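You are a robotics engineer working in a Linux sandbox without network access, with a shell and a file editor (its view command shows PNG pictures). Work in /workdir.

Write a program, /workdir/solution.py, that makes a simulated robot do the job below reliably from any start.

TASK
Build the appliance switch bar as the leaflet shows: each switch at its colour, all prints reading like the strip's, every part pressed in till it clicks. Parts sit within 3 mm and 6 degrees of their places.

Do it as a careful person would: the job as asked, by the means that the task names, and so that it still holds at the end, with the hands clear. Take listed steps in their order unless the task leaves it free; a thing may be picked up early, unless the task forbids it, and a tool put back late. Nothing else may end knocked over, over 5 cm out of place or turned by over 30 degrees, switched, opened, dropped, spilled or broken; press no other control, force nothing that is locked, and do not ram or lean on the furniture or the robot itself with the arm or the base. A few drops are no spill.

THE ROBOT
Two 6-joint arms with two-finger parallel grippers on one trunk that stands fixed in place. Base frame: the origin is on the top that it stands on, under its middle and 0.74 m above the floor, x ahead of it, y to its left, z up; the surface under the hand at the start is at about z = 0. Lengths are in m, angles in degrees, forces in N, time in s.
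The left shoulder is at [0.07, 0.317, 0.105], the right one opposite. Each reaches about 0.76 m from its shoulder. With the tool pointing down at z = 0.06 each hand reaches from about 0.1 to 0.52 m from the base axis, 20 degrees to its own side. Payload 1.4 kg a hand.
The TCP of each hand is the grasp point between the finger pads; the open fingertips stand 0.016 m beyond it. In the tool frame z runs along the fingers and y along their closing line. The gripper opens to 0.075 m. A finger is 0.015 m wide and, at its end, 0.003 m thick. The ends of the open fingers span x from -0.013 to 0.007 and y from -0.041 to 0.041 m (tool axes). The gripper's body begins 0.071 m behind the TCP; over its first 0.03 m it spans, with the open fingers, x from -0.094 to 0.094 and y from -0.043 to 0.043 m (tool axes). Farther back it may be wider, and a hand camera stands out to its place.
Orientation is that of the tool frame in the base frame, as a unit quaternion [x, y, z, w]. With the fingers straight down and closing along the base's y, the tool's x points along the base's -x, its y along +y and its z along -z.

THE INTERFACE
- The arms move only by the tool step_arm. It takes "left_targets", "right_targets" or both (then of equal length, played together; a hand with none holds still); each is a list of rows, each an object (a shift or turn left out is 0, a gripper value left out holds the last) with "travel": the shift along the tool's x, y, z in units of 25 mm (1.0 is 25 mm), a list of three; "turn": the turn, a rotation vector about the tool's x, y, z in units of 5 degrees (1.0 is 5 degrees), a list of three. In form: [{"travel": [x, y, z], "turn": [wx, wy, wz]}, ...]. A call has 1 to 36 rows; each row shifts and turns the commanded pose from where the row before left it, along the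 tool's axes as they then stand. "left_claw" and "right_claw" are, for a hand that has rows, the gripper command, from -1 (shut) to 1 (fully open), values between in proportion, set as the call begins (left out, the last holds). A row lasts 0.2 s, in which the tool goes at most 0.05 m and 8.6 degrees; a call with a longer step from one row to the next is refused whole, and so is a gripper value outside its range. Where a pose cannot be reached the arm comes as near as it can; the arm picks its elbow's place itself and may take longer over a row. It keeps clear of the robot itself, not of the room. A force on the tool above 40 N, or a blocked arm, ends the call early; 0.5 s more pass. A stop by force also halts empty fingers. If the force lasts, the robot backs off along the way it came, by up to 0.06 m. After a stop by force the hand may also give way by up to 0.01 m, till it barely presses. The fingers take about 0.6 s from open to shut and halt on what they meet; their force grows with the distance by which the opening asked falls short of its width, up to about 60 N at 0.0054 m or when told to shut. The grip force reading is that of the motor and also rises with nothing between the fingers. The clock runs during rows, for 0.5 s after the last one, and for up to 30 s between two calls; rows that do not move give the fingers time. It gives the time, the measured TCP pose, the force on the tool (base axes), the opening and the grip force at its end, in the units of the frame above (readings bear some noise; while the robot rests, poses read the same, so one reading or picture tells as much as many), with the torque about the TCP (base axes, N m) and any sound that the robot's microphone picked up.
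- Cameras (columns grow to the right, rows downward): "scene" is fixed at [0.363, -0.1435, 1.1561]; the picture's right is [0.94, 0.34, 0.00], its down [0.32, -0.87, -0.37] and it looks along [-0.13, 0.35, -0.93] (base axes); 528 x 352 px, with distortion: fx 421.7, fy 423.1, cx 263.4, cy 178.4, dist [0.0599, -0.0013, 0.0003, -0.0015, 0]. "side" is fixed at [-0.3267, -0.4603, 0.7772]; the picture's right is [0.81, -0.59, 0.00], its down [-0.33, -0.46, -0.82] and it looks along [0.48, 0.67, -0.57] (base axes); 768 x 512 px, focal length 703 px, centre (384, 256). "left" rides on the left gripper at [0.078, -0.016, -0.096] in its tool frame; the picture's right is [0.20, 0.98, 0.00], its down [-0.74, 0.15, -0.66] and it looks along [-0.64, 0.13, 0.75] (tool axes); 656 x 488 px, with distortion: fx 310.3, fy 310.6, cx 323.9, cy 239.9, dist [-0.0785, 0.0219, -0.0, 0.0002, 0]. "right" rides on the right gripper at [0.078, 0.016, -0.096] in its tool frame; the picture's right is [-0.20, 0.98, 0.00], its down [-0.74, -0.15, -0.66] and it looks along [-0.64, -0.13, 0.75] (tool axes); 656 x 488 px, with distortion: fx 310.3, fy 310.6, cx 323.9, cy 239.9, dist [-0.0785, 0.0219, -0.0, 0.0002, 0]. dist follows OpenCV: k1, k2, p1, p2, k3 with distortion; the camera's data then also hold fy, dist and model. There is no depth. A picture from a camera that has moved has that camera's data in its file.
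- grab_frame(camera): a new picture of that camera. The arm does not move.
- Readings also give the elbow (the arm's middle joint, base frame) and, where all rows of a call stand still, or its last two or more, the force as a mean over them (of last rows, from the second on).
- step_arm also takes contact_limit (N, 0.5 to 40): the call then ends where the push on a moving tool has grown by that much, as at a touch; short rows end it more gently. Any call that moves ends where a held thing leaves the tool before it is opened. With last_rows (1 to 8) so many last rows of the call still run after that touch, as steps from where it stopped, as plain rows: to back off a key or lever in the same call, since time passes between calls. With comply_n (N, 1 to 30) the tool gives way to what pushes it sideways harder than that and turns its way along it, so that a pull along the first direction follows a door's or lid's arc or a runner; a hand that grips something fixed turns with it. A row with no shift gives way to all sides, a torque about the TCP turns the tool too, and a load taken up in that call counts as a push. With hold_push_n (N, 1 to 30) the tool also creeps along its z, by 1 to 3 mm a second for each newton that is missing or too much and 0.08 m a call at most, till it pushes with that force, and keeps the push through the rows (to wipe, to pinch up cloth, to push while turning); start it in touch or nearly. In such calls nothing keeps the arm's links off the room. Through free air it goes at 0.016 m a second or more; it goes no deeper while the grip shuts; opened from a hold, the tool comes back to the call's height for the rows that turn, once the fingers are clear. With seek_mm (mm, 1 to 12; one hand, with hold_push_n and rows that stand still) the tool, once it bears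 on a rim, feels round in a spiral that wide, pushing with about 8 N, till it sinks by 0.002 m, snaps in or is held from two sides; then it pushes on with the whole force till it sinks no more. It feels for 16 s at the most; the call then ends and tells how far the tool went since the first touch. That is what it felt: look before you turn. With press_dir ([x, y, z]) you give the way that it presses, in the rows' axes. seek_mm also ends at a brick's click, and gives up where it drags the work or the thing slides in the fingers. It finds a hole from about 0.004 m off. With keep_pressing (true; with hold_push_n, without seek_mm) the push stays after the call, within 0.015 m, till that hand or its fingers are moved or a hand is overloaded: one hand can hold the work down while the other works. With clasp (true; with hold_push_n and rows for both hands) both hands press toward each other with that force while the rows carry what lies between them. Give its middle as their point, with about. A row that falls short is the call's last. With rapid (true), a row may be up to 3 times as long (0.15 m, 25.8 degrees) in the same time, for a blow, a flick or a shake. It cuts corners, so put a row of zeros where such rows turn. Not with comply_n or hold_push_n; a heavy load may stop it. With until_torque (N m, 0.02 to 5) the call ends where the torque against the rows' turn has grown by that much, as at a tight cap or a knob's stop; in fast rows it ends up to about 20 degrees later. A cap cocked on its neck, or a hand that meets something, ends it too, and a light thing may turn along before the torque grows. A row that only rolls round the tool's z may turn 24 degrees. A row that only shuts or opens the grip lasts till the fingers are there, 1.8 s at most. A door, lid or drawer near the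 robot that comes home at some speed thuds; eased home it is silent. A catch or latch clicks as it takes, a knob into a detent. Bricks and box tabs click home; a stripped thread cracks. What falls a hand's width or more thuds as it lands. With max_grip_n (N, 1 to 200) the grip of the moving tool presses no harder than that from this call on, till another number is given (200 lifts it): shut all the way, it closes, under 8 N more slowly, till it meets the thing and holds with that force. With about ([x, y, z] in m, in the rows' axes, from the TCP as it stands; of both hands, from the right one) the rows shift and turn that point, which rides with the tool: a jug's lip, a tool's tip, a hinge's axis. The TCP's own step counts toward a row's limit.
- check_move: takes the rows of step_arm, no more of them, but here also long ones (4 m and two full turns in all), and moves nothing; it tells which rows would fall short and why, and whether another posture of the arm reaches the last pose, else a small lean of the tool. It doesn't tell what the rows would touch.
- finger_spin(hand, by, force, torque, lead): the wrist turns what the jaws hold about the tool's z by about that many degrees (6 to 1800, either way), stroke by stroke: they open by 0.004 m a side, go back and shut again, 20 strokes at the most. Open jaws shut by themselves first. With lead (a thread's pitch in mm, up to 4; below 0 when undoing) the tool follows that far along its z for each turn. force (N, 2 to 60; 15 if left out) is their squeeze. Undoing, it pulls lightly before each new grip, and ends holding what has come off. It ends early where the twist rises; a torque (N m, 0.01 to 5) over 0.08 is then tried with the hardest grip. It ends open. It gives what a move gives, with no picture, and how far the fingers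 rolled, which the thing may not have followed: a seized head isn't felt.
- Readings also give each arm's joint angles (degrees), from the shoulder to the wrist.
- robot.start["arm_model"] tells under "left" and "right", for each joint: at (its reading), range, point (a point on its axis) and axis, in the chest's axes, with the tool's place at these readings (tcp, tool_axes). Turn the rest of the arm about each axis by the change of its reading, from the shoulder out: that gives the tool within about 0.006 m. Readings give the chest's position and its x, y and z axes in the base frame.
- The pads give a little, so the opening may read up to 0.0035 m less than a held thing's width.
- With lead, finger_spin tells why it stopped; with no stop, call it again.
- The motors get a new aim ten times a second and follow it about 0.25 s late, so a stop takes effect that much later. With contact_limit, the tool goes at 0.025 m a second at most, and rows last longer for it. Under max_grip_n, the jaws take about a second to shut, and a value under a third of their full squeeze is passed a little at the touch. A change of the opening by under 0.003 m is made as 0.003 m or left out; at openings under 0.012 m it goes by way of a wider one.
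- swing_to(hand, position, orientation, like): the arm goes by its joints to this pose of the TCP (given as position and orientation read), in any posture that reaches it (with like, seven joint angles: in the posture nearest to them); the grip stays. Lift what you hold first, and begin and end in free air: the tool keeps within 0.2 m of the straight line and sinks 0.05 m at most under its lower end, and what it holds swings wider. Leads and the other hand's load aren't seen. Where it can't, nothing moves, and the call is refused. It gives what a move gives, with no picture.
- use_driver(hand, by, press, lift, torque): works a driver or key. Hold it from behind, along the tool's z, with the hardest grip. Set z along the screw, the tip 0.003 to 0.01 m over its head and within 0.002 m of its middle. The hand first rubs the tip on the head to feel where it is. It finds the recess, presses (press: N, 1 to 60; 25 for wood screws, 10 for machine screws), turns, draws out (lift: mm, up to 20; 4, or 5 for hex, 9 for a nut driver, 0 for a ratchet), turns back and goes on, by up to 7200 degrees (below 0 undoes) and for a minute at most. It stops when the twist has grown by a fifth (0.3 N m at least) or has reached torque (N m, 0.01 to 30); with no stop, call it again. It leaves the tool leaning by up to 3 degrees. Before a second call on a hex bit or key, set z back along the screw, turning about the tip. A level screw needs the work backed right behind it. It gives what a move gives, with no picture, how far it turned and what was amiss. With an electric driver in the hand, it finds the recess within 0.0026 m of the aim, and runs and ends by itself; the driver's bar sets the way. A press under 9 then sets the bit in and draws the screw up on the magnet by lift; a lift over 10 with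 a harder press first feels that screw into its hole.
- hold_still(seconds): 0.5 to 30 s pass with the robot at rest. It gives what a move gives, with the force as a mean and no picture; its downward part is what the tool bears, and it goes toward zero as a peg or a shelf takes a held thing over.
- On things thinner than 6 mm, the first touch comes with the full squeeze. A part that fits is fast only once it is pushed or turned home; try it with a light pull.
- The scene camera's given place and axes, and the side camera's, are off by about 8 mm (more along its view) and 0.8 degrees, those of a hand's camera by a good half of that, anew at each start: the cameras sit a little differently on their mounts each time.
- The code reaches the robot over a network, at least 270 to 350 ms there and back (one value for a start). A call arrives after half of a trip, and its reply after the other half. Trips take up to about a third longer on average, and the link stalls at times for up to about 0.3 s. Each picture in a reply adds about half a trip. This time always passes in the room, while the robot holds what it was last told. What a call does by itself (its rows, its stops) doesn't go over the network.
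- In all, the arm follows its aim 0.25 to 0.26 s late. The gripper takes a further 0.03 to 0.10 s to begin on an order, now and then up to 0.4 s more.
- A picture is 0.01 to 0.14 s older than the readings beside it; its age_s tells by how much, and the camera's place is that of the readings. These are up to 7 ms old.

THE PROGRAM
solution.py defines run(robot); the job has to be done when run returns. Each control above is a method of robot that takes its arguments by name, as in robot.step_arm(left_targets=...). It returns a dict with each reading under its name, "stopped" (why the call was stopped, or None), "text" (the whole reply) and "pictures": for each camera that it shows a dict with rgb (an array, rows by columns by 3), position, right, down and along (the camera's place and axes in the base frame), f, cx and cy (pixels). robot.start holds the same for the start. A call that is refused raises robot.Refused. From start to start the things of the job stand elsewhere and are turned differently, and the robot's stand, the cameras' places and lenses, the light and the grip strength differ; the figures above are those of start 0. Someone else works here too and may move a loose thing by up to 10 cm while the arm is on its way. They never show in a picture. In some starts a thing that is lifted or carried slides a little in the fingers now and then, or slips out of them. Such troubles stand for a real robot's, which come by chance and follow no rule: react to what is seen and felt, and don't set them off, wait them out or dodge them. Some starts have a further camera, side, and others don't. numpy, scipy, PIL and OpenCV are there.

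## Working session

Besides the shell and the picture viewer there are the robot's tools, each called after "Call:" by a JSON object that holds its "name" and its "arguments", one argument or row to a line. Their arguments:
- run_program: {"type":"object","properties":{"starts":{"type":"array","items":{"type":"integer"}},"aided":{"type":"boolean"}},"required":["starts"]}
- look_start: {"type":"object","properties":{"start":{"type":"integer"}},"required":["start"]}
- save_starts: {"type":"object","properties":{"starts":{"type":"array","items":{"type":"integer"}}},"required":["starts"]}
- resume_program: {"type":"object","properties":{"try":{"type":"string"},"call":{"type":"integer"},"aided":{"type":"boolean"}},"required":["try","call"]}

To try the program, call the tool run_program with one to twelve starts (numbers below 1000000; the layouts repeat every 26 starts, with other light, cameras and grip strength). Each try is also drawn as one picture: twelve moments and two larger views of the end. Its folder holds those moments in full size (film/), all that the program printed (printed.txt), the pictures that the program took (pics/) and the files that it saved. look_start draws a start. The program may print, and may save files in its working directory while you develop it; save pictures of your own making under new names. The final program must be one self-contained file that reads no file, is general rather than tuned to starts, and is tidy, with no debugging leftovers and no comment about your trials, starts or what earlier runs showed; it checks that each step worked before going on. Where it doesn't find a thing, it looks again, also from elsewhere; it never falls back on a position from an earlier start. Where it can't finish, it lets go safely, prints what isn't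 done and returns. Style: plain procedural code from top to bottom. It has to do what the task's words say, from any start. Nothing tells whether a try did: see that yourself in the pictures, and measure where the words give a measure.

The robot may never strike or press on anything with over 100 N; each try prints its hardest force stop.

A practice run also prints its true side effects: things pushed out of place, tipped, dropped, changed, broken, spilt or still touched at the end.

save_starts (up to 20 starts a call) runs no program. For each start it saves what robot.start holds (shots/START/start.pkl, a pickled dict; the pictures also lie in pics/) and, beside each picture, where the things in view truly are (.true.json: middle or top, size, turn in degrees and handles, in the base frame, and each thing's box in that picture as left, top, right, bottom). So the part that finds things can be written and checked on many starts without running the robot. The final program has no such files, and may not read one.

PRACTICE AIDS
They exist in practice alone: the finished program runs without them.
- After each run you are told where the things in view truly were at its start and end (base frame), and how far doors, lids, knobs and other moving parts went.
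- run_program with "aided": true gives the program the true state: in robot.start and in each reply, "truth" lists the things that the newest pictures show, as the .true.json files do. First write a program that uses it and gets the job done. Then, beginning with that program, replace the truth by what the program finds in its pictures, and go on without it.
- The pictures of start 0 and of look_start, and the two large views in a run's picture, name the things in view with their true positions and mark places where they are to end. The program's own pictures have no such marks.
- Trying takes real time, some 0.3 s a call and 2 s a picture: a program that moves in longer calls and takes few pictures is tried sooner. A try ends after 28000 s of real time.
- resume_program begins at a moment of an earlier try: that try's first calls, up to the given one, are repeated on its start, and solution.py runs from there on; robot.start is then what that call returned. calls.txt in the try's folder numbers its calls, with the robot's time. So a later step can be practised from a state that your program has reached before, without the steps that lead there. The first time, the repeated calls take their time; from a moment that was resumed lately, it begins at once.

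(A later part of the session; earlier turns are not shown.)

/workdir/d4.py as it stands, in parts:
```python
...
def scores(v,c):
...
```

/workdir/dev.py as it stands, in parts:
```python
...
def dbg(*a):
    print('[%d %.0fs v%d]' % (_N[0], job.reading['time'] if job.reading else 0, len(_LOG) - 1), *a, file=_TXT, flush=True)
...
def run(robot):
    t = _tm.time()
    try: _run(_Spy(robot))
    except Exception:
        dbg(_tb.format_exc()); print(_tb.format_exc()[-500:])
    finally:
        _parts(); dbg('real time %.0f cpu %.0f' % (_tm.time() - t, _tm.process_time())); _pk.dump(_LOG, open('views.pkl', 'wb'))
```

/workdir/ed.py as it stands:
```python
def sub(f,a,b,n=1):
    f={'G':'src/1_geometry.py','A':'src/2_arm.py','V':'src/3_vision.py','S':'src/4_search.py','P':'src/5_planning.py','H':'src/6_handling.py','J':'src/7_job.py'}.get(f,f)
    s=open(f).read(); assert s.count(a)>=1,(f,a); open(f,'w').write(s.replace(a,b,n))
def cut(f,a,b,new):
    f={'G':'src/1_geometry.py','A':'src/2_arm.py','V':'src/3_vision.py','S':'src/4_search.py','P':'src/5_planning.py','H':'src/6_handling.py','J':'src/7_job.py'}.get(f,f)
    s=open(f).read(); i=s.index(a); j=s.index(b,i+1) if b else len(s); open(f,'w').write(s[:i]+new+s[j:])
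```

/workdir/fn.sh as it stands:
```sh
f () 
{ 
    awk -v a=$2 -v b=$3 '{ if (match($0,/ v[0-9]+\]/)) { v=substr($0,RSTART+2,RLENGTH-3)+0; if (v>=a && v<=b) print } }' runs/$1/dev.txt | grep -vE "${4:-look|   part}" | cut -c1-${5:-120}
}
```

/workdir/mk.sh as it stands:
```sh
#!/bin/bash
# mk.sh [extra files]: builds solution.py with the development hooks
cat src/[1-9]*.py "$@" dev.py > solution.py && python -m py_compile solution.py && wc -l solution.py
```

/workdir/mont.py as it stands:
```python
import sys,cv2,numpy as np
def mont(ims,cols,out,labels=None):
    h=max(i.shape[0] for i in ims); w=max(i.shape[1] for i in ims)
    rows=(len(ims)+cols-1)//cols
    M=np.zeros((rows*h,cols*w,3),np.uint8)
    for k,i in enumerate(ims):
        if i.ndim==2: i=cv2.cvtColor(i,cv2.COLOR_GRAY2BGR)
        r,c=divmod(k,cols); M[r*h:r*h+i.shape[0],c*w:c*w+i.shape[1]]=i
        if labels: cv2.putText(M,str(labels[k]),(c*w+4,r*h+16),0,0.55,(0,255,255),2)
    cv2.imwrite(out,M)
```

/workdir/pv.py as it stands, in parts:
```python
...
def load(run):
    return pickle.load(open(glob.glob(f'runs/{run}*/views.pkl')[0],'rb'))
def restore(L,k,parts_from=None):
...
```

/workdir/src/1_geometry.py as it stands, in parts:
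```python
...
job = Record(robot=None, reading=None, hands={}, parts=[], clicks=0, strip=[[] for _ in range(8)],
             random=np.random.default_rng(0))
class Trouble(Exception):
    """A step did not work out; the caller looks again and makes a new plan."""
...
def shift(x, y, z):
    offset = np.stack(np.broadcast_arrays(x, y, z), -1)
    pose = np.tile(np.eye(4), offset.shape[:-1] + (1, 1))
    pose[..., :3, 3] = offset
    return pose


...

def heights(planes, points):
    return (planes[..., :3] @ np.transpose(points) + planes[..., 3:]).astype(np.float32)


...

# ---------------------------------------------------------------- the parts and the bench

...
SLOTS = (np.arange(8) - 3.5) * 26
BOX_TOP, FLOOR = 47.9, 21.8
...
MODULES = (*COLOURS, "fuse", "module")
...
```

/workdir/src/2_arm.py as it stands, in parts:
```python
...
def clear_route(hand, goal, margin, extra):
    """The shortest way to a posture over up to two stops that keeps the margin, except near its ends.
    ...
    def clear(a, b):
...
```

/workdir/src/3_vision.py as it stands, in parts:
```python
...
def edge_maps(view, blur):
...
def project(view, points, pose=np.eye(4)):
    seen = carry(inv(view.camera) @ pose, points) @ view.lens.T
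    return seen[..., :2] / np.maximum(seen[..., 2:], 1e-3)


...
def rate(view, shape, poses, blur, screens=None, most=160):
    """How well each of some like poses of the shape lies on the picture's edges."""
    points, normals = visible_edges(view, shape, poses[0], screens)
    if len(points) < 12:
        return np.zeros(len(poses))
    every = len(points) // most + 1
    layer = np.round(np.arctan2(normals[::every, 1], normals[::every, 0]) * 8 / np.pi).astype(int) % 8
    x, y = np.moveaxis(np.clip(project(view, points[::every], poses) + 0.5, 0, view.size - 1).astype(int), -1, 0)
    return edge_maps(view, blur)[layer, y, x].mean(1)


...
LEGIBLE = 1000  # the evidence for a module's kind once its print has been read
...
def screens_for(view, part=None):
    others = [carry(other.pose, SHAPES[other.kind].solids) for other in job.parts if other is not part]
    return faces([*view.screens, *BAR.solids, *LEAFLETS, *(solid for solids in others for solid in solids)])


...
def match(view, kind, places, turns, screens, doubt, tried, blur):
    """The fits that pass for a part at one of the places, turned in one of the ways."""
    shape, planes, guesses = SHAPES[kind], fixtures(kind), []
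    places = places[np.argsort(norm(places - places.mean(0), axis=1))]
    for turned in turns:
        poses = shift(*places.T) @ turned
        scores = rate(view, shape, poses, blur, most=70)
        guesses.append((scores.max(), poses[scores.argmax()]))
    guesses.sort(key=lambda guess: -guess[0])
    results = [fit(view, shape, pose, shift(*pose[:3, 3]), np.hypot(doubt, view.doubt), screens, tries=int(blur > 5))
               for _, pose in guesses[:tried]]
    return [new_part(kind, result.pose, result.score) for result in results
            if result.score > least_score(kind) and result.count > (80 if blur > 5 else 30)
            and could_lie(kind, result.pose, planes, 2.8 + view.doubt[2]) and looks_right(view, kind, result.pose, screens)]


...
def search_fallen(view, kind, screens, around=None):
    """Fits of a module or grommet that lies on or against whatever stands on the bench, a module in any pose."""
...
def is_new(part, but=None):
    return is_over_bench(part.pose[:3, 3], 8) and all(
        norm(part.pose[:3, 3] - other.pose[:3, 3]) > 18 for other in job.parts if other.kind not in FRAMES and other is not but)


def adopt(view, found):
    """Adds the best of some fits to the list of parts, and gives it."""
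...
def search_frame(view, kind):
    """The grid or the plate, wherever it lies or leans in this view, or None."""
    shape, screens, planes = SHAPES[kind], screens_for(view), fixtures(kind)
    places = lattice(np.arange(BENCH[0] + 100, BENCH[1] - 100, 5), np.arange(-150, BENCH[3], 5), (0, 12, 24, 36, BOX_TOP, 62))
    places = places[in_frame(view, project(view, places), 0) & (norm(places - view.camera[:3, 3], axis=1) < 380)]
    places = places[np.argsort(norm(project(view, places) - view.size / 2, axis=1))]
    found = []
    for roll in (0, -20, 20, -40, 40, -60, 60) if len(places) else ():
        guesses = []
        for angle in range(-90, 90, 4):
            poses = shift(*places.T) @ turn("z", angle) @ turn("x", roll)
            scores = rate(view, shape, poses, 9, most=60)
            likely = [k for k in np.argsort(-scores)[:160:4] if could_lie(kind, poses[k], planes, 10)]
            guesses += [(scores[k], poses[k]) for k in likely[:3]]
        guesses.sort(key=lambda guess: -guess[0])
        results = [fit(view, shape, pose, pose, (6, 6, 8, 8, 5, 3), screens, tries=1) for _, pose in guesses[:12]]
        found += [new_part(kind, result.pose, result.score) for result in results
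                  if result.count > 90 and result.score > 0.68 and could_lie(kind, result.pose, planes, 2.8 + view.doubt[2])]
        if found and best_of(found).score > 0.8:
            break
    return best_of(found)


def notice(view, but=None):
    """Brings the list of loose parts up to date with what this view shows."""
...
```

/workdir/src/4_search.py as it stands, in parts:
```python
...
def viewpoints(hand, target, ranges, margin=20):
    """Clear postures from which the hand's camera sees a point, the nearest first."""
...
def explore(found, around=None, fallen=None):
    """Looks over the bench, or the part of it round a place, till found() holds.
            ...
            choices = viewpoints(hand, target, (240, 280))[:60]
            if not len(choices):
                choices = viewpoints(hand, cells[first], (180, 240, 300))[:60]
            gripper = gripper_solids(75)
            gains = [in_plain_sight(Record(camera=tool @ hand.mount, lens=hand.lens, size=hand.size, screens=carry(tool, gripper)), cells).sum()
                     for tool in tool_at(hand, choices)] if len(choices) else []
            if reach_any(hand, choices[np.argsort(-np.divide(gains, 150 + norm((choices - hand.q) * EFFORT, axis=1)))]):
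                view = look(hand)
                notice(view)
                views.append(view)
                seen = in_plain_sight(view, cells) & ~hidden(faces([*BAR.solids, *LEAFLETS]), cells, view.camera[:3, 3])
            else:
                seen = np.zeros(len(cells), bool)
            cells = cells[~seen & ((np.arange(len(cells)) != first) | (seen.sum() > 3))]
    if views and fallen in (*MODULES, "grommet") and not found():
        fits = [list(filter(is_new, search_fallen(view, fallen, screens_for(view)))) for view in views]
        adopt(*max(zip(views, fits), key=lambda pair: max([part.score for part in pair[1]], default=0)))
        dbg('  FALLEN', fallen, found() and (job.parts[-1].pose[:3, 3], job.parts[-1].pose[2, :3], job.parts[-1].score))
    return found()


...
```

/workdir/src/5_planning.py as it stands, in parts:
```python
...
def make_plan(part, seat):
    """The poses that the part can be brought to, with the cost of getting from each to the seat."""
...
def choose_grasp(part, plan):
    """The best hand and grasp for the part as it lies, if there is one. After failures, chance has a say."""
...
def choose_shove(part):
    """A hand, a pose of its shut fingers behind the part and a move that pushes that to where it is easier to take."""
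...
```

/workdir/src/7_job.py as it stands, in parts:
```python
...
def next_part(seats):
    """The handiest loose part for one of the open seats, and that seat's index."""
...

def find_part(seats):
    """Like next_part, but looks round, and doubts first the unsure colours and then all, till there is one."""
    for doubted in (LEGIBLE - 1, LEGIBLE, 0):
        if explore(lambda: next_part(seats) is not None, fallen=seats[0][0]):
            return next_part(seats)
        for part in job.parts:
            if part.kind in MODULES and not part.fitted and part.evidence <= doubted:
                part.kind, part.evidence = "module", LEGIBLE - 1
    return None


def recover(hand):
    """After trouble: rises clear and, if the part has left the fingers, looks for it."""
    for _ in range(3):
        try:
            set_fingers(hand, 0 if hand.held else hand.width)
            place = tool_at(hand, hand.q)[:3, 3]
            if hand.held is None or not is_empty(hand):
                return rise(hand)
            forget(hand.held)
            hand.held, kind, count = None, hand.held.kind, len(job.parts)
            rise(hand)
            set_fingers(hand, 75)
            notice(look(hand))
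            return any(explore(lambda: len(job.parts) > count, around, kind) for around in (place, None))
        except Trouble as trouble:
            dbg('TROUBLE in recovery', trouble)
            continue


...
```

```bash
cd /workdir; for s in 71 74; do echo "== $s"; ls -la runs/032_start$s | head -12; cat runs/032_start$s/printed.txt | tail -20; tail -8 runs/032_start$s/dev.txt | cut -c1-220; tail -4 runs/032_start$s/calls.txt | cut -c1-200; done; python sm.py 032 | cut -c1-420
```

```text
== 71
total 1532
drwxr-xr-x  4 agent agent    4096 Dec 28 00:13 .
drwxr-xr-x 99 agent agent    4096 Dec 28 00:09 ..
-rw-r--r--  1 agent agent    2937 Jan  1  1970 calls.txt
-rw-r--r--  1 agent agent    9482 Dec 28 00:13 dev.txt
drwxr-xr-x  2 agent agent    4096 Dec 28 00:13 film
-rw-r--r--  1 agent agent 1438216 Jan  1  1970 film.png
drwxr-xr-x  2 agent agent    4096 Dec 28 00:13 pics
-rw-r--r--  1 agent agent       0 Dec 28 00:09 printed.txt
-rw-r--r--  1 agent agent   94206 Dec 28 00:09 solution.py
[133 222s v40]   line [-0.2, -2.4, 0.1, -0.5, -0.4, -0.3] True
[135 224s v41] look left at [59.2 -1.9 51.8] q [-12.  -3. 123.  54.  -1.  -7.] placed bias [ 0.   0.1 -0.1  0.   0.1 -0. ]
[135 224s v41]   line [-0.9, -0.2, 0.1, 0.2, -0.3, -0.2] True
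[137 226s v42] look left at [58.9 -1.7 51.9] q [-13.  -3. 124.  54.  -1.  -7.] placed bias [ 0.  -0.3 -0.   0.  -0.   0.1]
[137 226s v42]   line [-0.7, 0.1, 0.2, 0.3, -0.3, -0.2] True
[138 228s v42]    enter -1 reached 6.8 [-0.5  1.1] [-1.3, -0.2, 6.2]
[138 228s v42]    BLOCKED
[139 231s v42] TROUBLE the part did not go in
138 228.4 s step_arm
139 230.6 s step_arm
140 231.6 s step_arm
141 235.2 s step_arm
== 74
total 1652
drwxr-xr-x  4 agent agent    4096 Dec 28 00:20 .
drwxr-xr-x 99 agent agent    4096 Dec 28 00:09 ..
-rw-r--r--  1 agent agent    9595 Jan  1  1970 calls.txt
-rw-r--r--  1 agent agent   32355 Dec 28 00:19 dev.txt
drwxr-xr-x  2 agent agent    4096 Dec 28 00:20 film
-rw-r--r--  1 agent agent 1519817 Jan  1  1970 film.png
drwxr-xr-x  2 agent agent   12288 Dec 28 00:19 pics
-rw-r--r--  1 agent agent       0 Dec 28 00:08 printed.txt
-rw-r--r--  1 agent agent   94206 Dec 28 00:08 solution.py
[442 905s v93]    enter 12.2 reached 10.2 [-0.3 -0.2] [-1.2, -0.7, -1.3]
[443 907s v93]    enter -1 reached 0.1 [0.1 0.1] [0.3, -1.5, 2.3]
[444 909s v93]    push 5 f 5.9 moved [-0.   0.5  2.1]
[445 911s v93]    push 10 f 10.2 moved [-0.1  0.2  1.7]
[446 913s v93]    push 15 f 13.1 moved [ 0.3 -0.1  1.2]
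[447 913s v93]   REPLY step_arm None | ['heard: snap'] ['heard']
[447 915s v93]    push 20 f 17.7 moved [ 0.3 -0.5 -0.1]
[448 917s v93]   FITTED fuse 9 of 9
447 914.8 s step_arm
448 917.2 s step_arm
449 918.4 s step_arm
450 922.0 s step_arm
032_start52 .GRO .!fingers did not get ro@24 .GRO? .GRI .!fingers did not get ro@34 .!no clear way for arm@34 ...RED ..b BLU .!no clear way for arm@55 ...YEL .recons ...GRE ...FUS .!fingers did not get ro@89 ..FUS ....FUS ....FUS .seek@124 PLA  real time 914 cpu 96 
032_start53 .GRO .GRO .GRI ..RED .lost@43 ....GRE ........BLU ....YEL ...FUS .!no clear way for arm@94 ..FUS ..FUS ..FUS .seek@120 PLA  real time 876 cpu 95 
032_start54 .GRO .GRO .GRI ...GRE ..BLU ...YEL ....!no clear way for arm@70 ...RED ...FUS ...FUS ....FUS .!no clear way for arm@117 .!no clear way for arm@117 ....FUS .seek@133 PLA?@133 press@134  real time 1002 cpu 135 
032_start59 .GRO .GRO .GRI ...BLU ...b GRE ..RED ..YEL ...FUS ..FUS .recons ...FUS? press@104 ....FUS .seek@123 b seek@125 b seek@127 b !did not go in@127 seek@130 PLA?@130 press@131  real time 961 cpu 82 
032_start61 .GRO .GRO .GRI ..b BLU ..GRE? press@52 ......RED ....YEL .b seek@94 FUS ....FUS ...FUS ..FUS .PLA  real time 910 cpu 81 
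032_start69 .GRO .!slip@27 .b GRO .GRI ...GRE ..BLU ...b seek@76 b !did not go in@76 .RED .....YEL ...FUS? press@106 ...FUS? press@120 ..FUS ..FUS? press@141 .PLA  real time 1035 cpu 89 
032_start70 .GRO .GRO .GRI ...BLU ...YEL ....RED .....GRE ..FUS ...b FUS ..FUS ..FUS .PLA  real time 842 cpu 73 
032_start71 .b !did not go in@33 b !did not go in@42 
032_start72 .GRO .GRO .GRI ..YEL ..b seek@50 b !did not go in@50 .GRE ....b seekx2@72 RED .....BLU ..b FUS ...FUS ..FUS ..FUS .seek@132 PLA  real time 944 cpu 83 
032_start73 .GRO .GRO .GRI ...BLU ....YEL ..GRE ...b RED ...FUS ..FUS ....FUS ....FUS .PLA  real time 852 cpu 68 
032_start74 .GRO .GRO .GRI ..BLU ..RED ....GRE .lost@58 ......POP@73 YEL? press@74 nograsp@75 ..FUS ..b FUS 
032_start77 .GRO .GRO .GRI ...BLU ......YEL ..RED fallen .lost@81 fallen? ....b seek@116 b !did not go in@116 b seek@130 b !did not go in@130 .GRE ..FUS ...FUS? press@156 ..FUS ..FUS .PLA  real time 1317 cpu 308 
```

```bash
cd /workdir; export OMP_NUM_THREADS=1; cat > mem.py <<'EOF'
from pv import *
import pv,time,tracemalloc,resource
pv.__dict__['dbg']=lambda *a:0
L=load('032_start72')
def m(name,f):
    tracemalloc.start(); t=time.time(); r=f(); print('%-14s peak %4.0f MB  %.1fs'%(name,tracemalloc.get_traced_memory()[1]/1e6,time.time()-t),flush=True); tracemalloc.stop(); return r
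k=[i for i,e in enumerate(L) if len(e['parts'])==12 and not any(e['held'])][0]
v=restore(L,k); m('notice',lambda:notice(v))
for kind,f in (('grommet',0),('grommet',2),('red',0),('red',4)):
    p=[p for p in job.parts if p.kind==kind or kind=='red' and p.kind in MODULES][0]; p.failures=f
    seat=shift(60,0,FLOOR) if kind=='grommet' else shift(SLOTS[0],0,BOX_TOP+8.8)
    plan=m('plan %s %d'%(kind,f),lambda:make_plan(p,seat)); m('grasp',lambda:choose_grasp(p,plan))
try: m('shove',lambda:choose_shove(p))
except Trouble: pass
h=job.hands['left']; m('viewpoints',lambda:viewpoints(h,(0,0,40),(190,240,290)))
m('route',lambda:clear_route(h,h.aside,16,150))
m('fallen mod',lambda:search_fallen(v,'module',screens_for(v))); m('fallen gro',lambda:search_fallen(v,'grommet',screens_for(v)))
job.parts=[p for p in job.parts if p.kind!='plate']; m('frame',lambda:search_frame(v,'plate'))
print('max rss',resource.getrusage(resource.RUSAGE_SELF).ru_maxrss//1000)
EOF
python mem.py
```

```text
notice         peak   12 MB  0.0s
plan grommet 0 peak   92 MB  0.3s
grasp          peak   78 MB  0.5s
plan grommet 2 peak  168 MB  2.1s
grasp          peak  132 MB  0.6s
plan red 0     peak  133 MB  0.5s
grasp          peak  104 MB  1.4s
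plan red 4     peak  296 MB  12.8s
grasp          peak  229 MB  2.1s
shove          peak  321 MB  1.1s
viewpoints     peak  128 MB  0.0s
route          peak   57 MB  0.2s
fallen mod     peak   81 MB  6.1s
fallen gro     peak   80 MB  0.6s
frame          peak  243 MB  36.8s
max rss 506
```

```bash
cd /workdir; . ./fn.sh; f 032_start74 69 76 "look|   part" 150; echo; f 032_start77 58 100 "   part|hold|line|push|enter|arrive|grip|down" 150
```

```text
[318 648s v69]   hold 0.63 0.72 n 106 w 37.0 [-0.  -0.   0.2  0.   0.1 -0. ]
[319 654s v69]   down [ 2.8 -0.3 -1.6] [0.1, 0.6, 0.2]
[322 660s v69] PICK yellow at [-320.4 -160.1   21.8] left cost 0 from [-0. -0.  1.] x [1. 0. 0.]
[325 667s v70]   refit True 0.87 yellow [ 4.1  1.1 -1.1 -0.3  0.5  2.5]
[326 672s v70]   arrive [ 2.4 -1.1 -1.1] dq [ 0.3 -0.2  0.6 -0.2  0.2  0.3] q [ 86.  18. 101.  57.  -2. -69.] gap [21.6] [-0.6, 0.5, -0.3]
[328 675s v70]   grip [-0.5 -0.3 -1. ] w 37.0 of 38 57.9
[330 677s v71]   hold 0.79 0.80 n 164 w 37.0 [ 1.2  0.1 -0.  -0.3  0.   0.1]
[330 677s v71] PLACE yellow [65.   0.  56.7] [0. 0. 1.] True 1000
[333 684s v72]   hold 0.63 0.73 n 164 w 37.0 [ 0.  -0.  -0.1 -0.1 -0.1  0. ]
[333 684s v72]   line [-1.0, -1.0, 19.9, 0.2, -0.3, 0.4] True
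[338 691s v73]   hold 0.68 0.73 n 164 w 37.0 [-0.   0.1  0.1  0.2 -0.2  0.1]
[338 691s v73]   line [-0.1, 0.6, 0.1, 0.7, -0.1, 0.2] True
[339 694s v73]    enter 12.2 reached 12.1 [-0.  -0.6] [-1.6, 0.7, -0.5]
[340 696s v73]    enter -1 reached 0.2 [-0.1 -0. ] [-0.5, 0.6, 2.4]
[341 698s v73]    push 5 f 4.8 moved [ 0.2 -0.3  0.3]
[342 700s v73]    push 10 f 9.6 moved [-0.4 -0.4 -0.3]
[343 702s v73]    push 15 f 12.4 moved [-0.1 -0.9 -0.8]
[344 702s v73]   REPLY step_arm None | ['heard: snap'] ['heard']
[344 704s v73]    push 20 f 17.9 moved [ 0.  -1.1 -1.7]
[345 704s v73]   REPLY step_arm None | ['heard: pop'] ['heard']
[345 706s v73]   FITTED yellow 6 of 7
[348 711s v74]   SEATED yellow 6 0.80 [-0.1  0.3  0.5  0.3 -1.1 -0. ]
[348 711s v74] PRESS yellow 0
[356 729s v75]    push 5 f 6.1 moved [-0.2 -0.2  1.1]
[357 731s v75]    push 10 f 9.0 moved [-0.6 -0.2  0.5]
[358 733s v75]    push 15 f 12.5 moved [-0.7 -0.6 -0. ]
[359 733s v75]   REPLY step_arm None | ['heard: snap'] ['heard']
[359 735s v75]    push 20 f 16.3 moved [-0.5 -1.  -1.1]
[361 741s v75] NOGRASP fuse [   2.4 -141.8   11.3] 0
[361 741s v75] PICK fuse at [-257.6    0.2   10.6] left cost 0 from [ 0.7 -0.   0.7] x [-0.7  0.   0.7]
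[365 748s v76]   refit True 0.76 fuse [ 0.7  0.3 -2.1  1.2  0.  -0.1]
[366 752s v76]   arrive [ 1.  -3.2 -0.7] dq [ 0.5 -0.3  0.7 -0.1  0.1  0. ] q [ 67.  21. 106.  56.  41.  95.] gap [7.5] [-0.6, -0.4, -1.1]
[368 756s v76]   grip [-0.5  0.9  0.6] w 37.0 of 38 57.8

[268 519s v58] look left at [  1.2  23.4 176.4] q [ 2. -4. 96. 78.  0.  3.] placed bias [ 0.1 -0.3  0.   0.  -0.   0.1]
[271 525s v59] look left at [175.  -12.5 158.1] q [-38.   2.  94.  84.  12.  82.] doubt [1.  1.  0.9 0.3 0.4 0.3] bias [-0.  0.  0. -0. -0.  0.]
[274 529s v60] look left at [146.4 -60.  185.9] q [-67. -21. 115.  83. -25. 100.] placed bias [ 0.  -0.1  0.2 -0.2 -0.1  0.1]
[274 529s v60] PICK red at [369.2  28.3  12.3] left cost 0 from [ 0.7 -0.   0.7] x [-0.7  0.   0.7]
[278 538s v61] look left at [341.4  42.7  71. ] q [-40.  30.  83.  61.  41.  79.] doubt [1.  1.  1.  0.4 0.4 0.3] bias [ 0. -0.  0.  0. -0. -0.]
[278 538s v61]   refit True 0.69 red [ 0.4 -0.3 -0.4 -0.2  0.9  0.3]
[283 547s v62] look left at [355.1  32.4  44.7] q [-42.  32.  86.  55.  41.  76.] doubt [1.1 1.  1.  0.4 0.4 0.3] bias [ 0.  0.  0. -0.  0. -0.]
[283 547s v62] PLACE red [220.  -40.   22.2] [0. 0. 1.] False 1000
[286 553s v63] look left at [231.7 -65.9  79.1] q [-82.  16. 114.  70. -38.  64.] placed bias [ 0.   0.1 -0.4  0.  -0.1  0.1]
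[290 563s v63] PICK red at [221.6 -39.5  23.1] left cost 0 from [-0. -0.  1.] x [1. 0. 0.]
[293 572s v64] look left at [218.9 -40.8  87.4] q [-39.   5. 108.  68.   1. -67.] placed bias [ 0.1 -0.2 -0.4  0.   0.   0. ]
[293 572s v64]   refit True 0.72 red [ 0.2  1.2 -2.  -0.6  0.6  0.6]
[299 583s v65] look left at [219.3 -40.2  58.6] q [-40.   7. 113.  61.   0. -68.] placed bias [ 0.8 -0.4 -0.1  0.   0.   0.1]
[299 583s v65] PLACE red [-91.    0.   56.7] [0. 0. 1.] True 1000
[302 590s v66] look left at [-90.5   0.9 122.9] q [ 30.  -0. 105.  76.  -2. -59.] placed bias [-0.3 -0.1 -0.1  0.  -0.  -0. ]
[306 596s v67] look left at [-89.4  -0.6 101.6] q [ 30.   1. 109.  72.  -2. -59.] placed bias [ 0.1 -0.5 -0.1  0.1  0.1  0. ]
[309 600s v68] look left at [-90.3  -0.3 100.8] q [ 29.  -1. 111.  71.  -4. -59.] placed bias [-0.  -0.3  0.2  0.   0.2  0.2]
[314 609s v68]   REPLY step_arm None | ['heard: snap'] ['heard']
[315 613s v68]   FITTED red 6 of 6
[321 622s v69] look left at [-99.9 -17.2 139.4] q [ 34.  -2. 103.  80.  -1. -55.] placed bias [ 0.2 -0.2  0.1  0.1 -0.1 -0.1]
[324 626s v70] look left at [-167.6  -12.7  196. ] q [ 60.  -2.  97.  86.  23. -88.] placed bias [-0.2 -0.2 -0.2  0.1 -0.  -0.2]
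[327 631s v71] look left at [-264.1 -143.7  183.7] q [ 72.   3.  86.  83. -10. -46.] doubt [0.9 0.9 1.  0.3 0.4 0.3] bias [ 0. -0.  0.  0. -0.  0.]
[330 637s v72] look left at [-416.2 -163.8  151.6] q [80. 38. 45. 86.  2. 21.] doubt [1.  0.9 1.1 0.4 0.4 0.3] bias [ 0.  0. -0.  0.  0. -0.]
[333 642s v73] look left at [-345.8   56.2  165.6] q [53. 35. 50. 77. 14. 36.] doubt [1.  1.  1.1 0.3 0.4 0.3] bias [-0.  0.  0. -0.  0. -0.]
[336 648s v74] look left at [-28.4  87.  184.5] q [ 6. 12. 78. 82.  4. 22.] doubt [0.9 0.9 0.9 0.3 0.3 0.3] bias [ 0.  0.  0. -0. -0.  0.]
[339 654s v75] look left at [156.2   2.5 161.4] q [-33.   2.  93.  86.  12.  88.] placed bias [-0.3 -0.3 -0.1 -0.1 -0.1 -0. ]
[342 658s v76] look left at [  90.4 -158.   152.5] q [-46. -36. 122.  84.  -3. -14.] placed bias [ 0.1 -0.3  0.  -0.2  0.1 -0.1]
[345 663s v77] look left at [ 110.  -140.4   84.9] q [-60.   3. 120.  83.  -6.  15.] placed bias [-0.2  0.1  0.2 -0.2 -0.1  0.1]
[348 667s v78] look left at [217.3 -94.4 155.6] q [-65.  -2.  99.  84.   0.  71.] doubt [0.9 0.9 0.9 0.3 0.4 0.3] bias [ 0.  0.  0. -0. -0. -0.]
[351 675s v79] look left at [340.5 -61.6 182.8] q [ -47.   10.   88.   76.   24. -107.] placed bias [ 0.   0.1  0.   0.  -0.1 -0. ]
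[354 684s v80] look left at [ -91.7 -308.5   84.2] q [123.   1. 121.  84.  -3.   4.] doubt [1.  0.9 1.  0.3 0.4 0.3] bias [ 0.  0. -0.  0. -0.  0.]
[354 684s v80]   FALLEN green (array([-48.4,   0.5,  81.5]), array([ 0.5,  0.1, -0.9]), np.float64(0.7417218543046358))
[354 684s v80] PICK green at [-48.4   0.5  81.5] left cost 1 from [ 0.8 -0.  -0.5] x [0.5 0.  0.8]
[358 721s v81] look left at [-29.    3.6 135.5] q [ -1.  -3. 105.  84. -29. -86.] placed bias [-0.6  0.1  0.1 -0.  -0.   0.2]
[358 721s v81]   refit False 0.74 green [-0.  0.  0. -0.  0.  0.]
[362 729s v82] look left at [  1.2 -28.4 171.1] q [  4. -14. 106.  84. -11. -54.] placed bias [-0.5  0.6  0.1  0.1 -0.   0.1]
[365 734s v83] look left at [ 64.2 -75.4 169.7] q [-20. -23. 112.  81.   2.  11.] placed bias [ 0.3 -0.5 -0.3 -0.   0.1  0. ]
[368 739s v84] look left at [172.4 -49.2 157.3] q [-51.  -4. 101.  86.   0.  85.] doubt [0.9 0.9 0.9 0.3 0.4 0.3] bias [-0.  0.  0. -0.  0.  0.]
[371 743s v85] look left at [ 150.6 -188.7  152.1] q [-74. -27. 118.  85.  11.  61.] doubt [0.9 0.9 0.9 0.3 0.4 0.3] bias [ 0.  0.  0.  0. -0. -0.]
[374 752s v86] look left at [   8.9 -110.8   92.7] q [ 17. -15. 129.  80.   5. -26.] placed bias [ 0.6  0.3 -0.   0.1  0.   0.3]
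[377 756s v87] look left at [-121.4 -189.9   83.3] q [ 60.   3. 121.  83.  -8.  14.] placed bias [-0.1  0.1  0.2  0.1  0.1 -0.1]
[380 760s v88] look left at [-278.9 -215.2  152.3] q [78.  5. 92. 84. -2. 79.] placed bias [ 0.2 -0.   0.2  0.1 -0.2 -0. ]
[383 766s v89] look left at [-249.2 -197.7  152. ] q [ 66. -12. 112.  77. -13. 112.] placed bias [ 0.1 -0.1  0.   0.1 -0.1  0. ]
[386 770s v90] look left at [-270.4 -229.4  140.9] q [ 66.  -6. 114.  71. -27.  98.] doubt [0.9 0.9 1.  0.3 0.4 0.3] bias [ 0.  0.  0. -0. -0.  0.]
[389 776s v91] look left at [-200.6  -22.5  169. ] q [43.  6. 87. 83.  9. 59.] placed bias [-0.6 -0.4  0.   0.  -0.   0.1]
[392 779s v92] look left at [-290.4   58.1  166.6] q [49. 25. 64. 76. 17. 47.] doubt [0.9 0.9 1.  0.3 0.3 0.3] bias [ 0.  0.  0.  0. -0.  0.]
[395 784s v93] look left at [-413.2  -39.2  167.6] q [66. 34. 51. 73.  8. 21.] doubt [1.  0.9 1.1 0.3 0.4 0.3] bias [ 0.  0.  0.  0. -0. -0.]
[398 793s v94] look left at [154.  112.4 184.1] q [-23.  24.  61.  85.  -1.  -6.] doubt [1.  0.9 1.  0.3 0.4 0.3] bias [ 0.  0.  0.  0. -0.  0.]
[403 803s v95] look right at [198.4  -5.1 185.5] q [62. 38. 39. 78.  1.  2.] placed bias [ 0.   0.1 -0.1  0.   0.  -0. ]
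[406 809s v96] look right at [199.   27.6 149.9] q [ 47.  39.  52.  81. -24. 105.] placed bias [ 0.4 -0.6  0.  -0.3 -0.1 -0.1]
[409 814s v97] look right at [182.8 -73.1 185.6] q [73. 37. 39. 83. 16. 39.] placed bias [-0.6  0.5 -0.4 -0.1 -0.1  0. ]
[412 820s v98] look right at [380.6 -37.5 145.1] q [ 58.   9.  89.  80.  -0. -64.] doubt [2.4 2.  2.2 0.5 0.6 0.4] bias [-0.  0.  0.  0. -0. -0.]
[412 820s v98]   FALLEN green False
[412 820s v98] PICK module at [-330.4  -29.5   11.7] left cost 0 from [ 1.  -0.   0.1] x [-0.1  0.   1. ]
[418 861s v99] look left at [-330.8  -23.9   74.7] q [ 64.  28.  81.  73.  -2. -90.] doubt [0.9 0.9 1.  0.3 0.3 0.3] bias [ 0.  0.  0.  0.  0. -0.]
[418 861s v99]   refit True 0.79 green [ 0.8 -0.1  1.   0.   0.3  0.1]
[418 861s v99] PICK green at [-330.1  -28.6   12.6] left cost 0 from [ 1.  -0.   0.1] x [-0.1  0.   1. ]
[421 866s v100] look left at [-330.7  -23.6   74.8] q [ 64.  28.  81.  73.  -2. -90.] doubt [0.9 0.9 1.  0.3 0.3 0.3] bias [ 0. -0.  0. -0.  0. -0.]
[421 866s v100]   refit True 0.82 green [-0.3  0.1 -0.7  0.2 -0.5  0.1]
```

```bash
cd /workdir; export OMP_NUM_THREADS=1; cat > _e.py <<'EOF'
from ed import *
cut('G','def heights(','# ---------------------------------------------------------------- the parts and the bench','''def in_batches(function, items):
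    """Keeps the function's work arrays small."""
    return np.concatenate([function(some) for some in np.array_split(np.asarray(items), len(items) // 500 + 1)])


def heights(planes, points):
    return np.float32(planes) @ np.float32(np.c_[points, np.ones(len(points))]).T


def distance(planes, points):
    return in_batches(lambda some: heights(planes, some).max(0).min(0), points)


def hidden(planes, points, eye, grown=-0.15):
    """Which points the solids, grown by so much, hide from the eye."""
    there = heights(planes, [eye]) - grown

    def is_cut_off(some):
        here = heights(planes, some) - grown
        with np.errstate(divide="ignore", invalid="ignore"):
            crossing = here / (here - there)
        return (np.where(here > 0, crossing, 0).max(0) < np.where(there > 0, crossing, 1).min(0)).any(0)

    return in_batches(is_cut_off, points)


''')
sub('V','''    x, y = np.moveaxis(np.clip(project(view, points[::every], poses) + 0.5, 0, view.size - 1).astype(int), -1, 0)
    return edge_maps(view, blur)[layer, y, x].mean(1)
''','''
    def score(some):
        x, y = np.moveaxis(np.clip(project(view, points[::every], some) + 0.5, 0, view.size - 1).astype(int), -1, 0)
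        return edge_maps(view, blur)[layer, y, x].mean(1)

    return in_batches(score, poses)
''')
sub('S','''                notice(view)
                views.append(view)
''','''                notice(view)
                view.edge_maps.clear()
                views.append(view)
''')
sub('S','''        fits = [list(filter(is_new, search_fallen(view, fallen, screens_for(view)))) for view in views]
        adopt(*max(zip(views, fits), key=lambda pair: max([part.score for part in pair[1]], default=0)))
''','''        fits = []
        for view in views:
            fits += [(part.score, view, part) for part in search_fallen(view, fallen, screens_for(view)) if is_new(part)]
            view.edge_maps.clear()
        for _, view, part in sorted(fits, key=lambda one: one[0])[-1:]:
            adopt(view, [part])
''')
cut('J','def find_part(','def recover(','''def find_part(seats):
    """Like next_part, but looks round while a part is missing, and doubts first the unsure colours and then all."""
    kind = seats[0][0]

    def nothing_to_seek():
        return next_part(seats) is not None or kind in MODULES and sum(part.kind in MODULES for part in job.parts) >= len(SLOTS)

    for doubted in (LEGIBLE - 1, LEGIBLE, 0):
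        explore(nothing_to_seek, fallen=kind)
        if next_part(seats) is not None:
            break
        for part in job.parts:
            if part.kind in MODULES and not part.fitted and part.evidence <= doubted:
                part.kind, part.evidence = "module", LEGIBLE - 1
    return next_part(seats)


''')
EOF
python _e.py; python mem.py
```

```text
notice         peak    4 MB  0.0s
plan grommet 0 peak    2 MB  0.1s
grasp          peak    2 MB  0.4s
plan grommet 2 peak    4 MB  1.0s
grasp          peak    3 MB  0.4s
plan red 0     peak    3 MB  0.3s
grasp          peak    3 MB  0.8s
plan red 4     peak    7 MB  4.7s
grasp          peak    5 MB  1.0s
shove          peak    7 MB  0.7s
viewpoints     peak    3 MB  0.0s
route          peak    3 MB  0.1s
fallen mod     peak   65 MB  6.4s
fallen gro     peak   13 MB  0.6s
frame          peak  165 MB  32.3s
max rss 369
```

```bash
cd /workdir; export OMP_NUM_THREADS=1; cat > _e.py <<'EOF'
from ed import *
sub('V','guesses += [(scores[k], poses[k]) for k in likely[:3]]','guesses += zip(scores[likely[:3]], poses[likely[:3]])')
sub('V','guesses.append((scores.max(), poses[scores.argmax()]))','guesses.append((scores.max(), poses[scores.argmax()].copy()))')
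sub('dev.py',"dbg('real time %.0f cpu %.0f' % (_tm.time() - t, _tm.process_time()))","dbg('real time %.0f cpu %.0f mem %d' % (_tm.time() - t, _tm.process_time(), __import__('resource').getrusage(0).ru_maxrss // 1000))")
EOF
python _e.py; python mem.py | tail -4; . ./fn.sh; f 032_start71 26 42 "look|   part" 140;  python pv.py 032_start71 33 42
```

```text
fallen mod     peak   55 MB  6.3s
fallen gro     peak   13 MB  0.6s
frame          peak   12 MB  31.3s
max rss 224
[94 170s v26]   line [-0.0, -0.0, -0.2, -0.3, -0.0, -0.1] True
[95 172s v26]    enter -1 reached 6.4 [0.4 0.7] [-0.2, 0.2, 6.4]
[95 172s v26]    BLOCKED
[97 174s v27]   line [-0.1, -1.4, -0.1, -0.4, -0.4, -0.1] True
[99 176s v28]   line [0.2, -1.3, -0.1, -0.1, -0.4, -0.1] True
[101 178s v29]   line [0.3, 1.3, -0.1, 0.5, -0.5, -0.0] True
[103 180s v30]   line [0.1, 0.5, -0.0, 0.2, -0.5, -0.1] True
[104 183s v30]    enter -1 reached 6.9 [0.5 0.6] [-0.1, -0.1, 8.1]
[104 183s v30]    BLOCKED
[106 185s v31]   line [0.6, 0.8, -0.6, 0.2, -0.3, -0.1] True
[108 187s v32]   line [0.5, -0.5, -0.5, 0.0, -0.2, -0.1] True
[110 189s v33]   line [-0.4, 0.2, -0.5, 0.2, -0.1, -0.1] True
[111 191s v33]    enter -1 reached 6.7 [-0.4 -0.1] [-0.2, -0.1, 7.2]
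[111 191s v33]    BLOCKED
[112 194s v33] TROUBLE the part did not go in
[114 198s v33] PLACE grommet [60.   0.  21.8] [0. 0. 1.] True 0
[117 201s v34]   hold 0.79 0.80 n 76 w 24.6 [ 0.  -0.3 -0.1 -0.1  0.2  0. ]
[118 201s v35]   line [-4.5, 0.8, 34.7, 0.1, 0.3, 0.2] True
[123 209s v36]   line [0.3, 0.3, 0.2, 0.0, -0.2, -0.3] True
[124 211s v36]    enter -1 reached 6.7 [ 0.2 -0.4] [0.4, 0.4, 5.9]
[124 211s v36]    BLOCKED
[126 213s v37]   line [1.4, 1.2, 0.6, -0.1, -0.6, -0.3] True
[128 215s v38]   line [-0.9, -0.3, 0.7, -0.5, -0.1, -0.4] True
[130 217s v39]   line [-0.1, 0.3, 0.7, -0.4, -0.2, -0.3] True
[131 220s v39]    enter -1 reached 6.6 [0.3 1.4] [0.5, -0.7, 7.6]
[131 220s v39]    BLOCKED
[133 222s v40]   line [-0.2, -2.4, 0.1, -0.5, -0.4, -0.3] True
[135 224s v41]   line [-0.9, -0.2, 0.1, 0.2, -0.3, -0.2] True
[137 226s v42]   line [-0.7, 0.1, 0.2, 0.3, -0.3, -0.2] True
[138 228s v42]    enter -1 reached 6.8 [-0.5  1.1] [-1.3, -0.2, 6.2]
[138 228s v42]    BLOCKED
[139 231s v42] TROUBLE the part did not go inTraceback (most recent call last):
  File "/workdir/pv.py", line 31, in <module>
    L=load(sys.argv[1]); ims=[]; ks=[int(a) for a in sys.argv[2:]]
  File "/workdir/pv.py", line 6, in load
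    return pickle.load(open(glob.glob(f'runs/{run}*/views.pkl')[0],'rb'))
                            ~~~~~~~~~~~~~~~~~~~~~~~~~~~~~~~~~~~^^^
IndexError: list index out of range
```

```bash
cd /workdir; export OMP_NUM_THREADS=1; . ./fn.sh; f 032_start71 19 26 "   part" 170; ls runs/032_start71/pics | tail -8; for r in runs/029* runs/032*; do awk -v r=$r '/PLACE grommet.*True/{g=1} /PLACE (grid|red|blue|green|yellow|fuse)/{g=0} g&&/enter/{printf "%s ", $7} END{print r}' $r/dev.txt; done
```

```text
[71 136s v19] look right at [340.6   8.5 186.1] q [ 38.  14.  77.  85. -13.  97.] doubt [1.5 1.9 1.7 0.4 0.4 0.4] bias [ 0.  0. -0.  0.  0. -0.]
[71 136s v19] [0 6 4 2] ['rrrr', 'ffff', 'bbb', 'fffff', 'gggggg', 'ffffffff', 'yyyyyyyy', 'ffffffff']
[71 136s v19] PICK grommet at [  72.8 -115.3    6.8] left cost 0.0 from [-0.1 -0.   1. ] x [-1.   0.  -0.1]
[77 146s v20] look left at [  73.  -117.3   71.5] q [-25. -30. 138.  68.  -3. -34.] placed bias [ 0.7 -0.4 -0.2 -0.3 -0.1 -0.1]
[77 146s v20]   refit True 0.83 grommet [ 0.4  3.5 -0.2 -0.1 -0.1 -0. ]
[78 150s v20]   arrive [-0.6 -0.5 -0.4] dq [ 0.4  0.3 -0.   0.1  0.3  0.4] q [-24. -27. 147.  57.  -4. -34.] gap [8.8] [1.0, -1.1, -0.2]
[79 152s v20]   grip [-0.4 -0.5 -0.4] w 24.6 of 25.5 39.6
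[81 154s v21] look left at [  71.6 -115.8   44.4] q [-24. -29. 143.  61.  -4. -34.] placed bias [-0.4  0.8  0.1 -0.2 -0.1 -0.2]
[81 154s v21]   hold 0.84 0.82 n 76 w 24.6 [ 0.7 -0.3  0.2 -0.2  0.1  0. ]
[81 154s v21] PLACE grommet [60.   0.  21.8] [0. 0. 1.] True 0
[84 158s v22] look left at [59.1 -7.1 85.3] q [-12.  -5. 118.  63.  -1.  -7.] placed bias [-0.6 -0.2  0.2  0.  -0.2 -0. ]
[84 158s v22]   hold 0.80 0.82 n 74 w 24.6 [ 0.1 -0.2 -0.1 -0.  -0.2  0. ]
[85 158s v23] look left at [59.1 -7.1 85.4] q [-12.  -5. 118.  63.  -1.  -7.] placed bias [-0.4 -0.1  0.2  0.  -0.1 -0. ]
[85 158s v23]   line [-6.2, 1.0, 33.7, 0.0, 0.5, 0.1] True
[90 166s v24] look left at [59.5 -2.2 51.4] q [-12.  -2. 123.  54.  -0.  -7.] placed bias [-0.4 -0.1  0.1  0.1 -0.1 -0.1]
[90 166s v24]   line [-1.2, 0.5, -0.2, -0.1, 0.2, -0.1] True
[92 168s v25] look left at [59.3 -2.1 51.5] q [-12.  -2. 123.  54.  -0.  -7.] placed bias [-0.4 -0.3  0.   0.2 -0.1  0. ]
[92 168s v25]   line [-1.1, 0.7, -0.2, -0.0, 0.2, -0.1] True
[94 170s v26] look left at [59.9 -1.1 51.4] q [-12.  -2. 123.  54.  -0.  -7.] placed bias [-0.3 -0.2 -0.   0.1 -0.1  0. ]
[94 170s v26]   line [-0.0, -0.0, -0.2, -0.3, -0.0, -0.1] True
[95 172s v26]    enter -1 reached 6.4 [0.4 0.7] [-0.2, 0.2, 6.4]
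[95 172s v26]    BLOCKED
155_left.json
155_left.png
158_left.json
158_left.png
160_left.json
160_left.png
162_left.json
162_left.png
1.3 1.5 runs/029_start27
2.1 2.2 runs/029_start29
1.4 1.2 runs/029_start30
1.5 1.6 runs/029_start32
6.3 2.1 2.0 runs/029_start34
1.6 1.7 runs/029_start36
2.2 6.5 4.9 2.4 runs/029_start37
2.0 1.9 runs/029_start38
2.3 6.2 2.6 runs/029_start39
1.9 1.8 runs/029_start41
2.0 2.1 runs/029_start42
1.8 1.7 runs/029_start50
1.9 1.6 runs/032_start52
1.7 1.7 runs/032_start53
2.3 1.7 runs/032_start54
1.8 1.2 runs/032_start59
1.9 2.3 runs/032_start61
1.4 5.9 1.7 runs/032_start69
2.5 2.3 runs/032_start70
6.4 6.9 6.7 6.7 6.6 6.8 runs/032_start71
1.6 2.3 runs/032_start72
2.0 2.2 runs/032_start73
2.2 2.1 runs/032_start74
1.2 1.1 runs/032_start77
```

```bash
cd /workdir; export OMP_NUM_THREADS=1; python - <<'EOF'
import cv2,glob,numpy as np
from mont import mont
fs=sorted(glob.glob('runs/032_start71/pics/*_left.png')); print([f[-12:-9] for f in fs])
sel=fs[-23:-22]+fs[-22:-19]+fs[-17:-16]+fs[-1:]
ims=[cv2.resize(cv2.imread(f)[130:330,230:450],None,fx=2,fy=2,interpolation=cv2.INTER_CUBIC) for f in sel]
mont(ims,3,'v/a.png',[f[-12:-9] for f in sel])
EOF
```

```text
['000', '009', '012', '016', '020', '023', '027', '031', '034', '038', '042', '046', '050', '054', '057', '062', '066', '095', '100', '103', '104', '110', '112', '114', '118', '120', '122', '124', '128', '130', '132', '140', '141', '147', '150', '153', '155', '158', '160', '162']
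```

View /workdir/v/a.png

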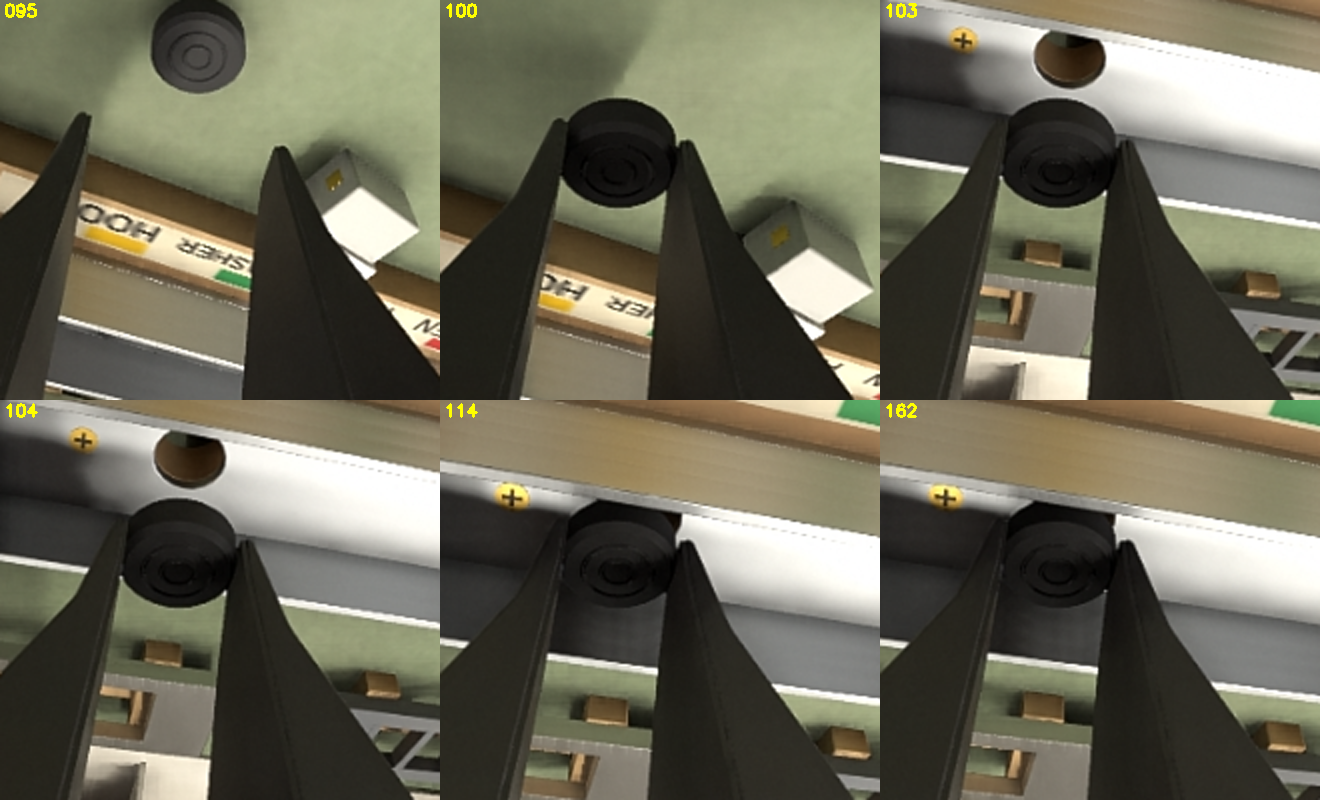

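```bash
cd /workdir; cat > x10.py <<'EOF'

_fill0 = fill
def fill(seats):
    if seats[0][0] != 'grommet': raise Trouble('stop here')
    return _fill0(seats)
EOF
./mk.sh x10.py
```

```text
1894 solution.py
```

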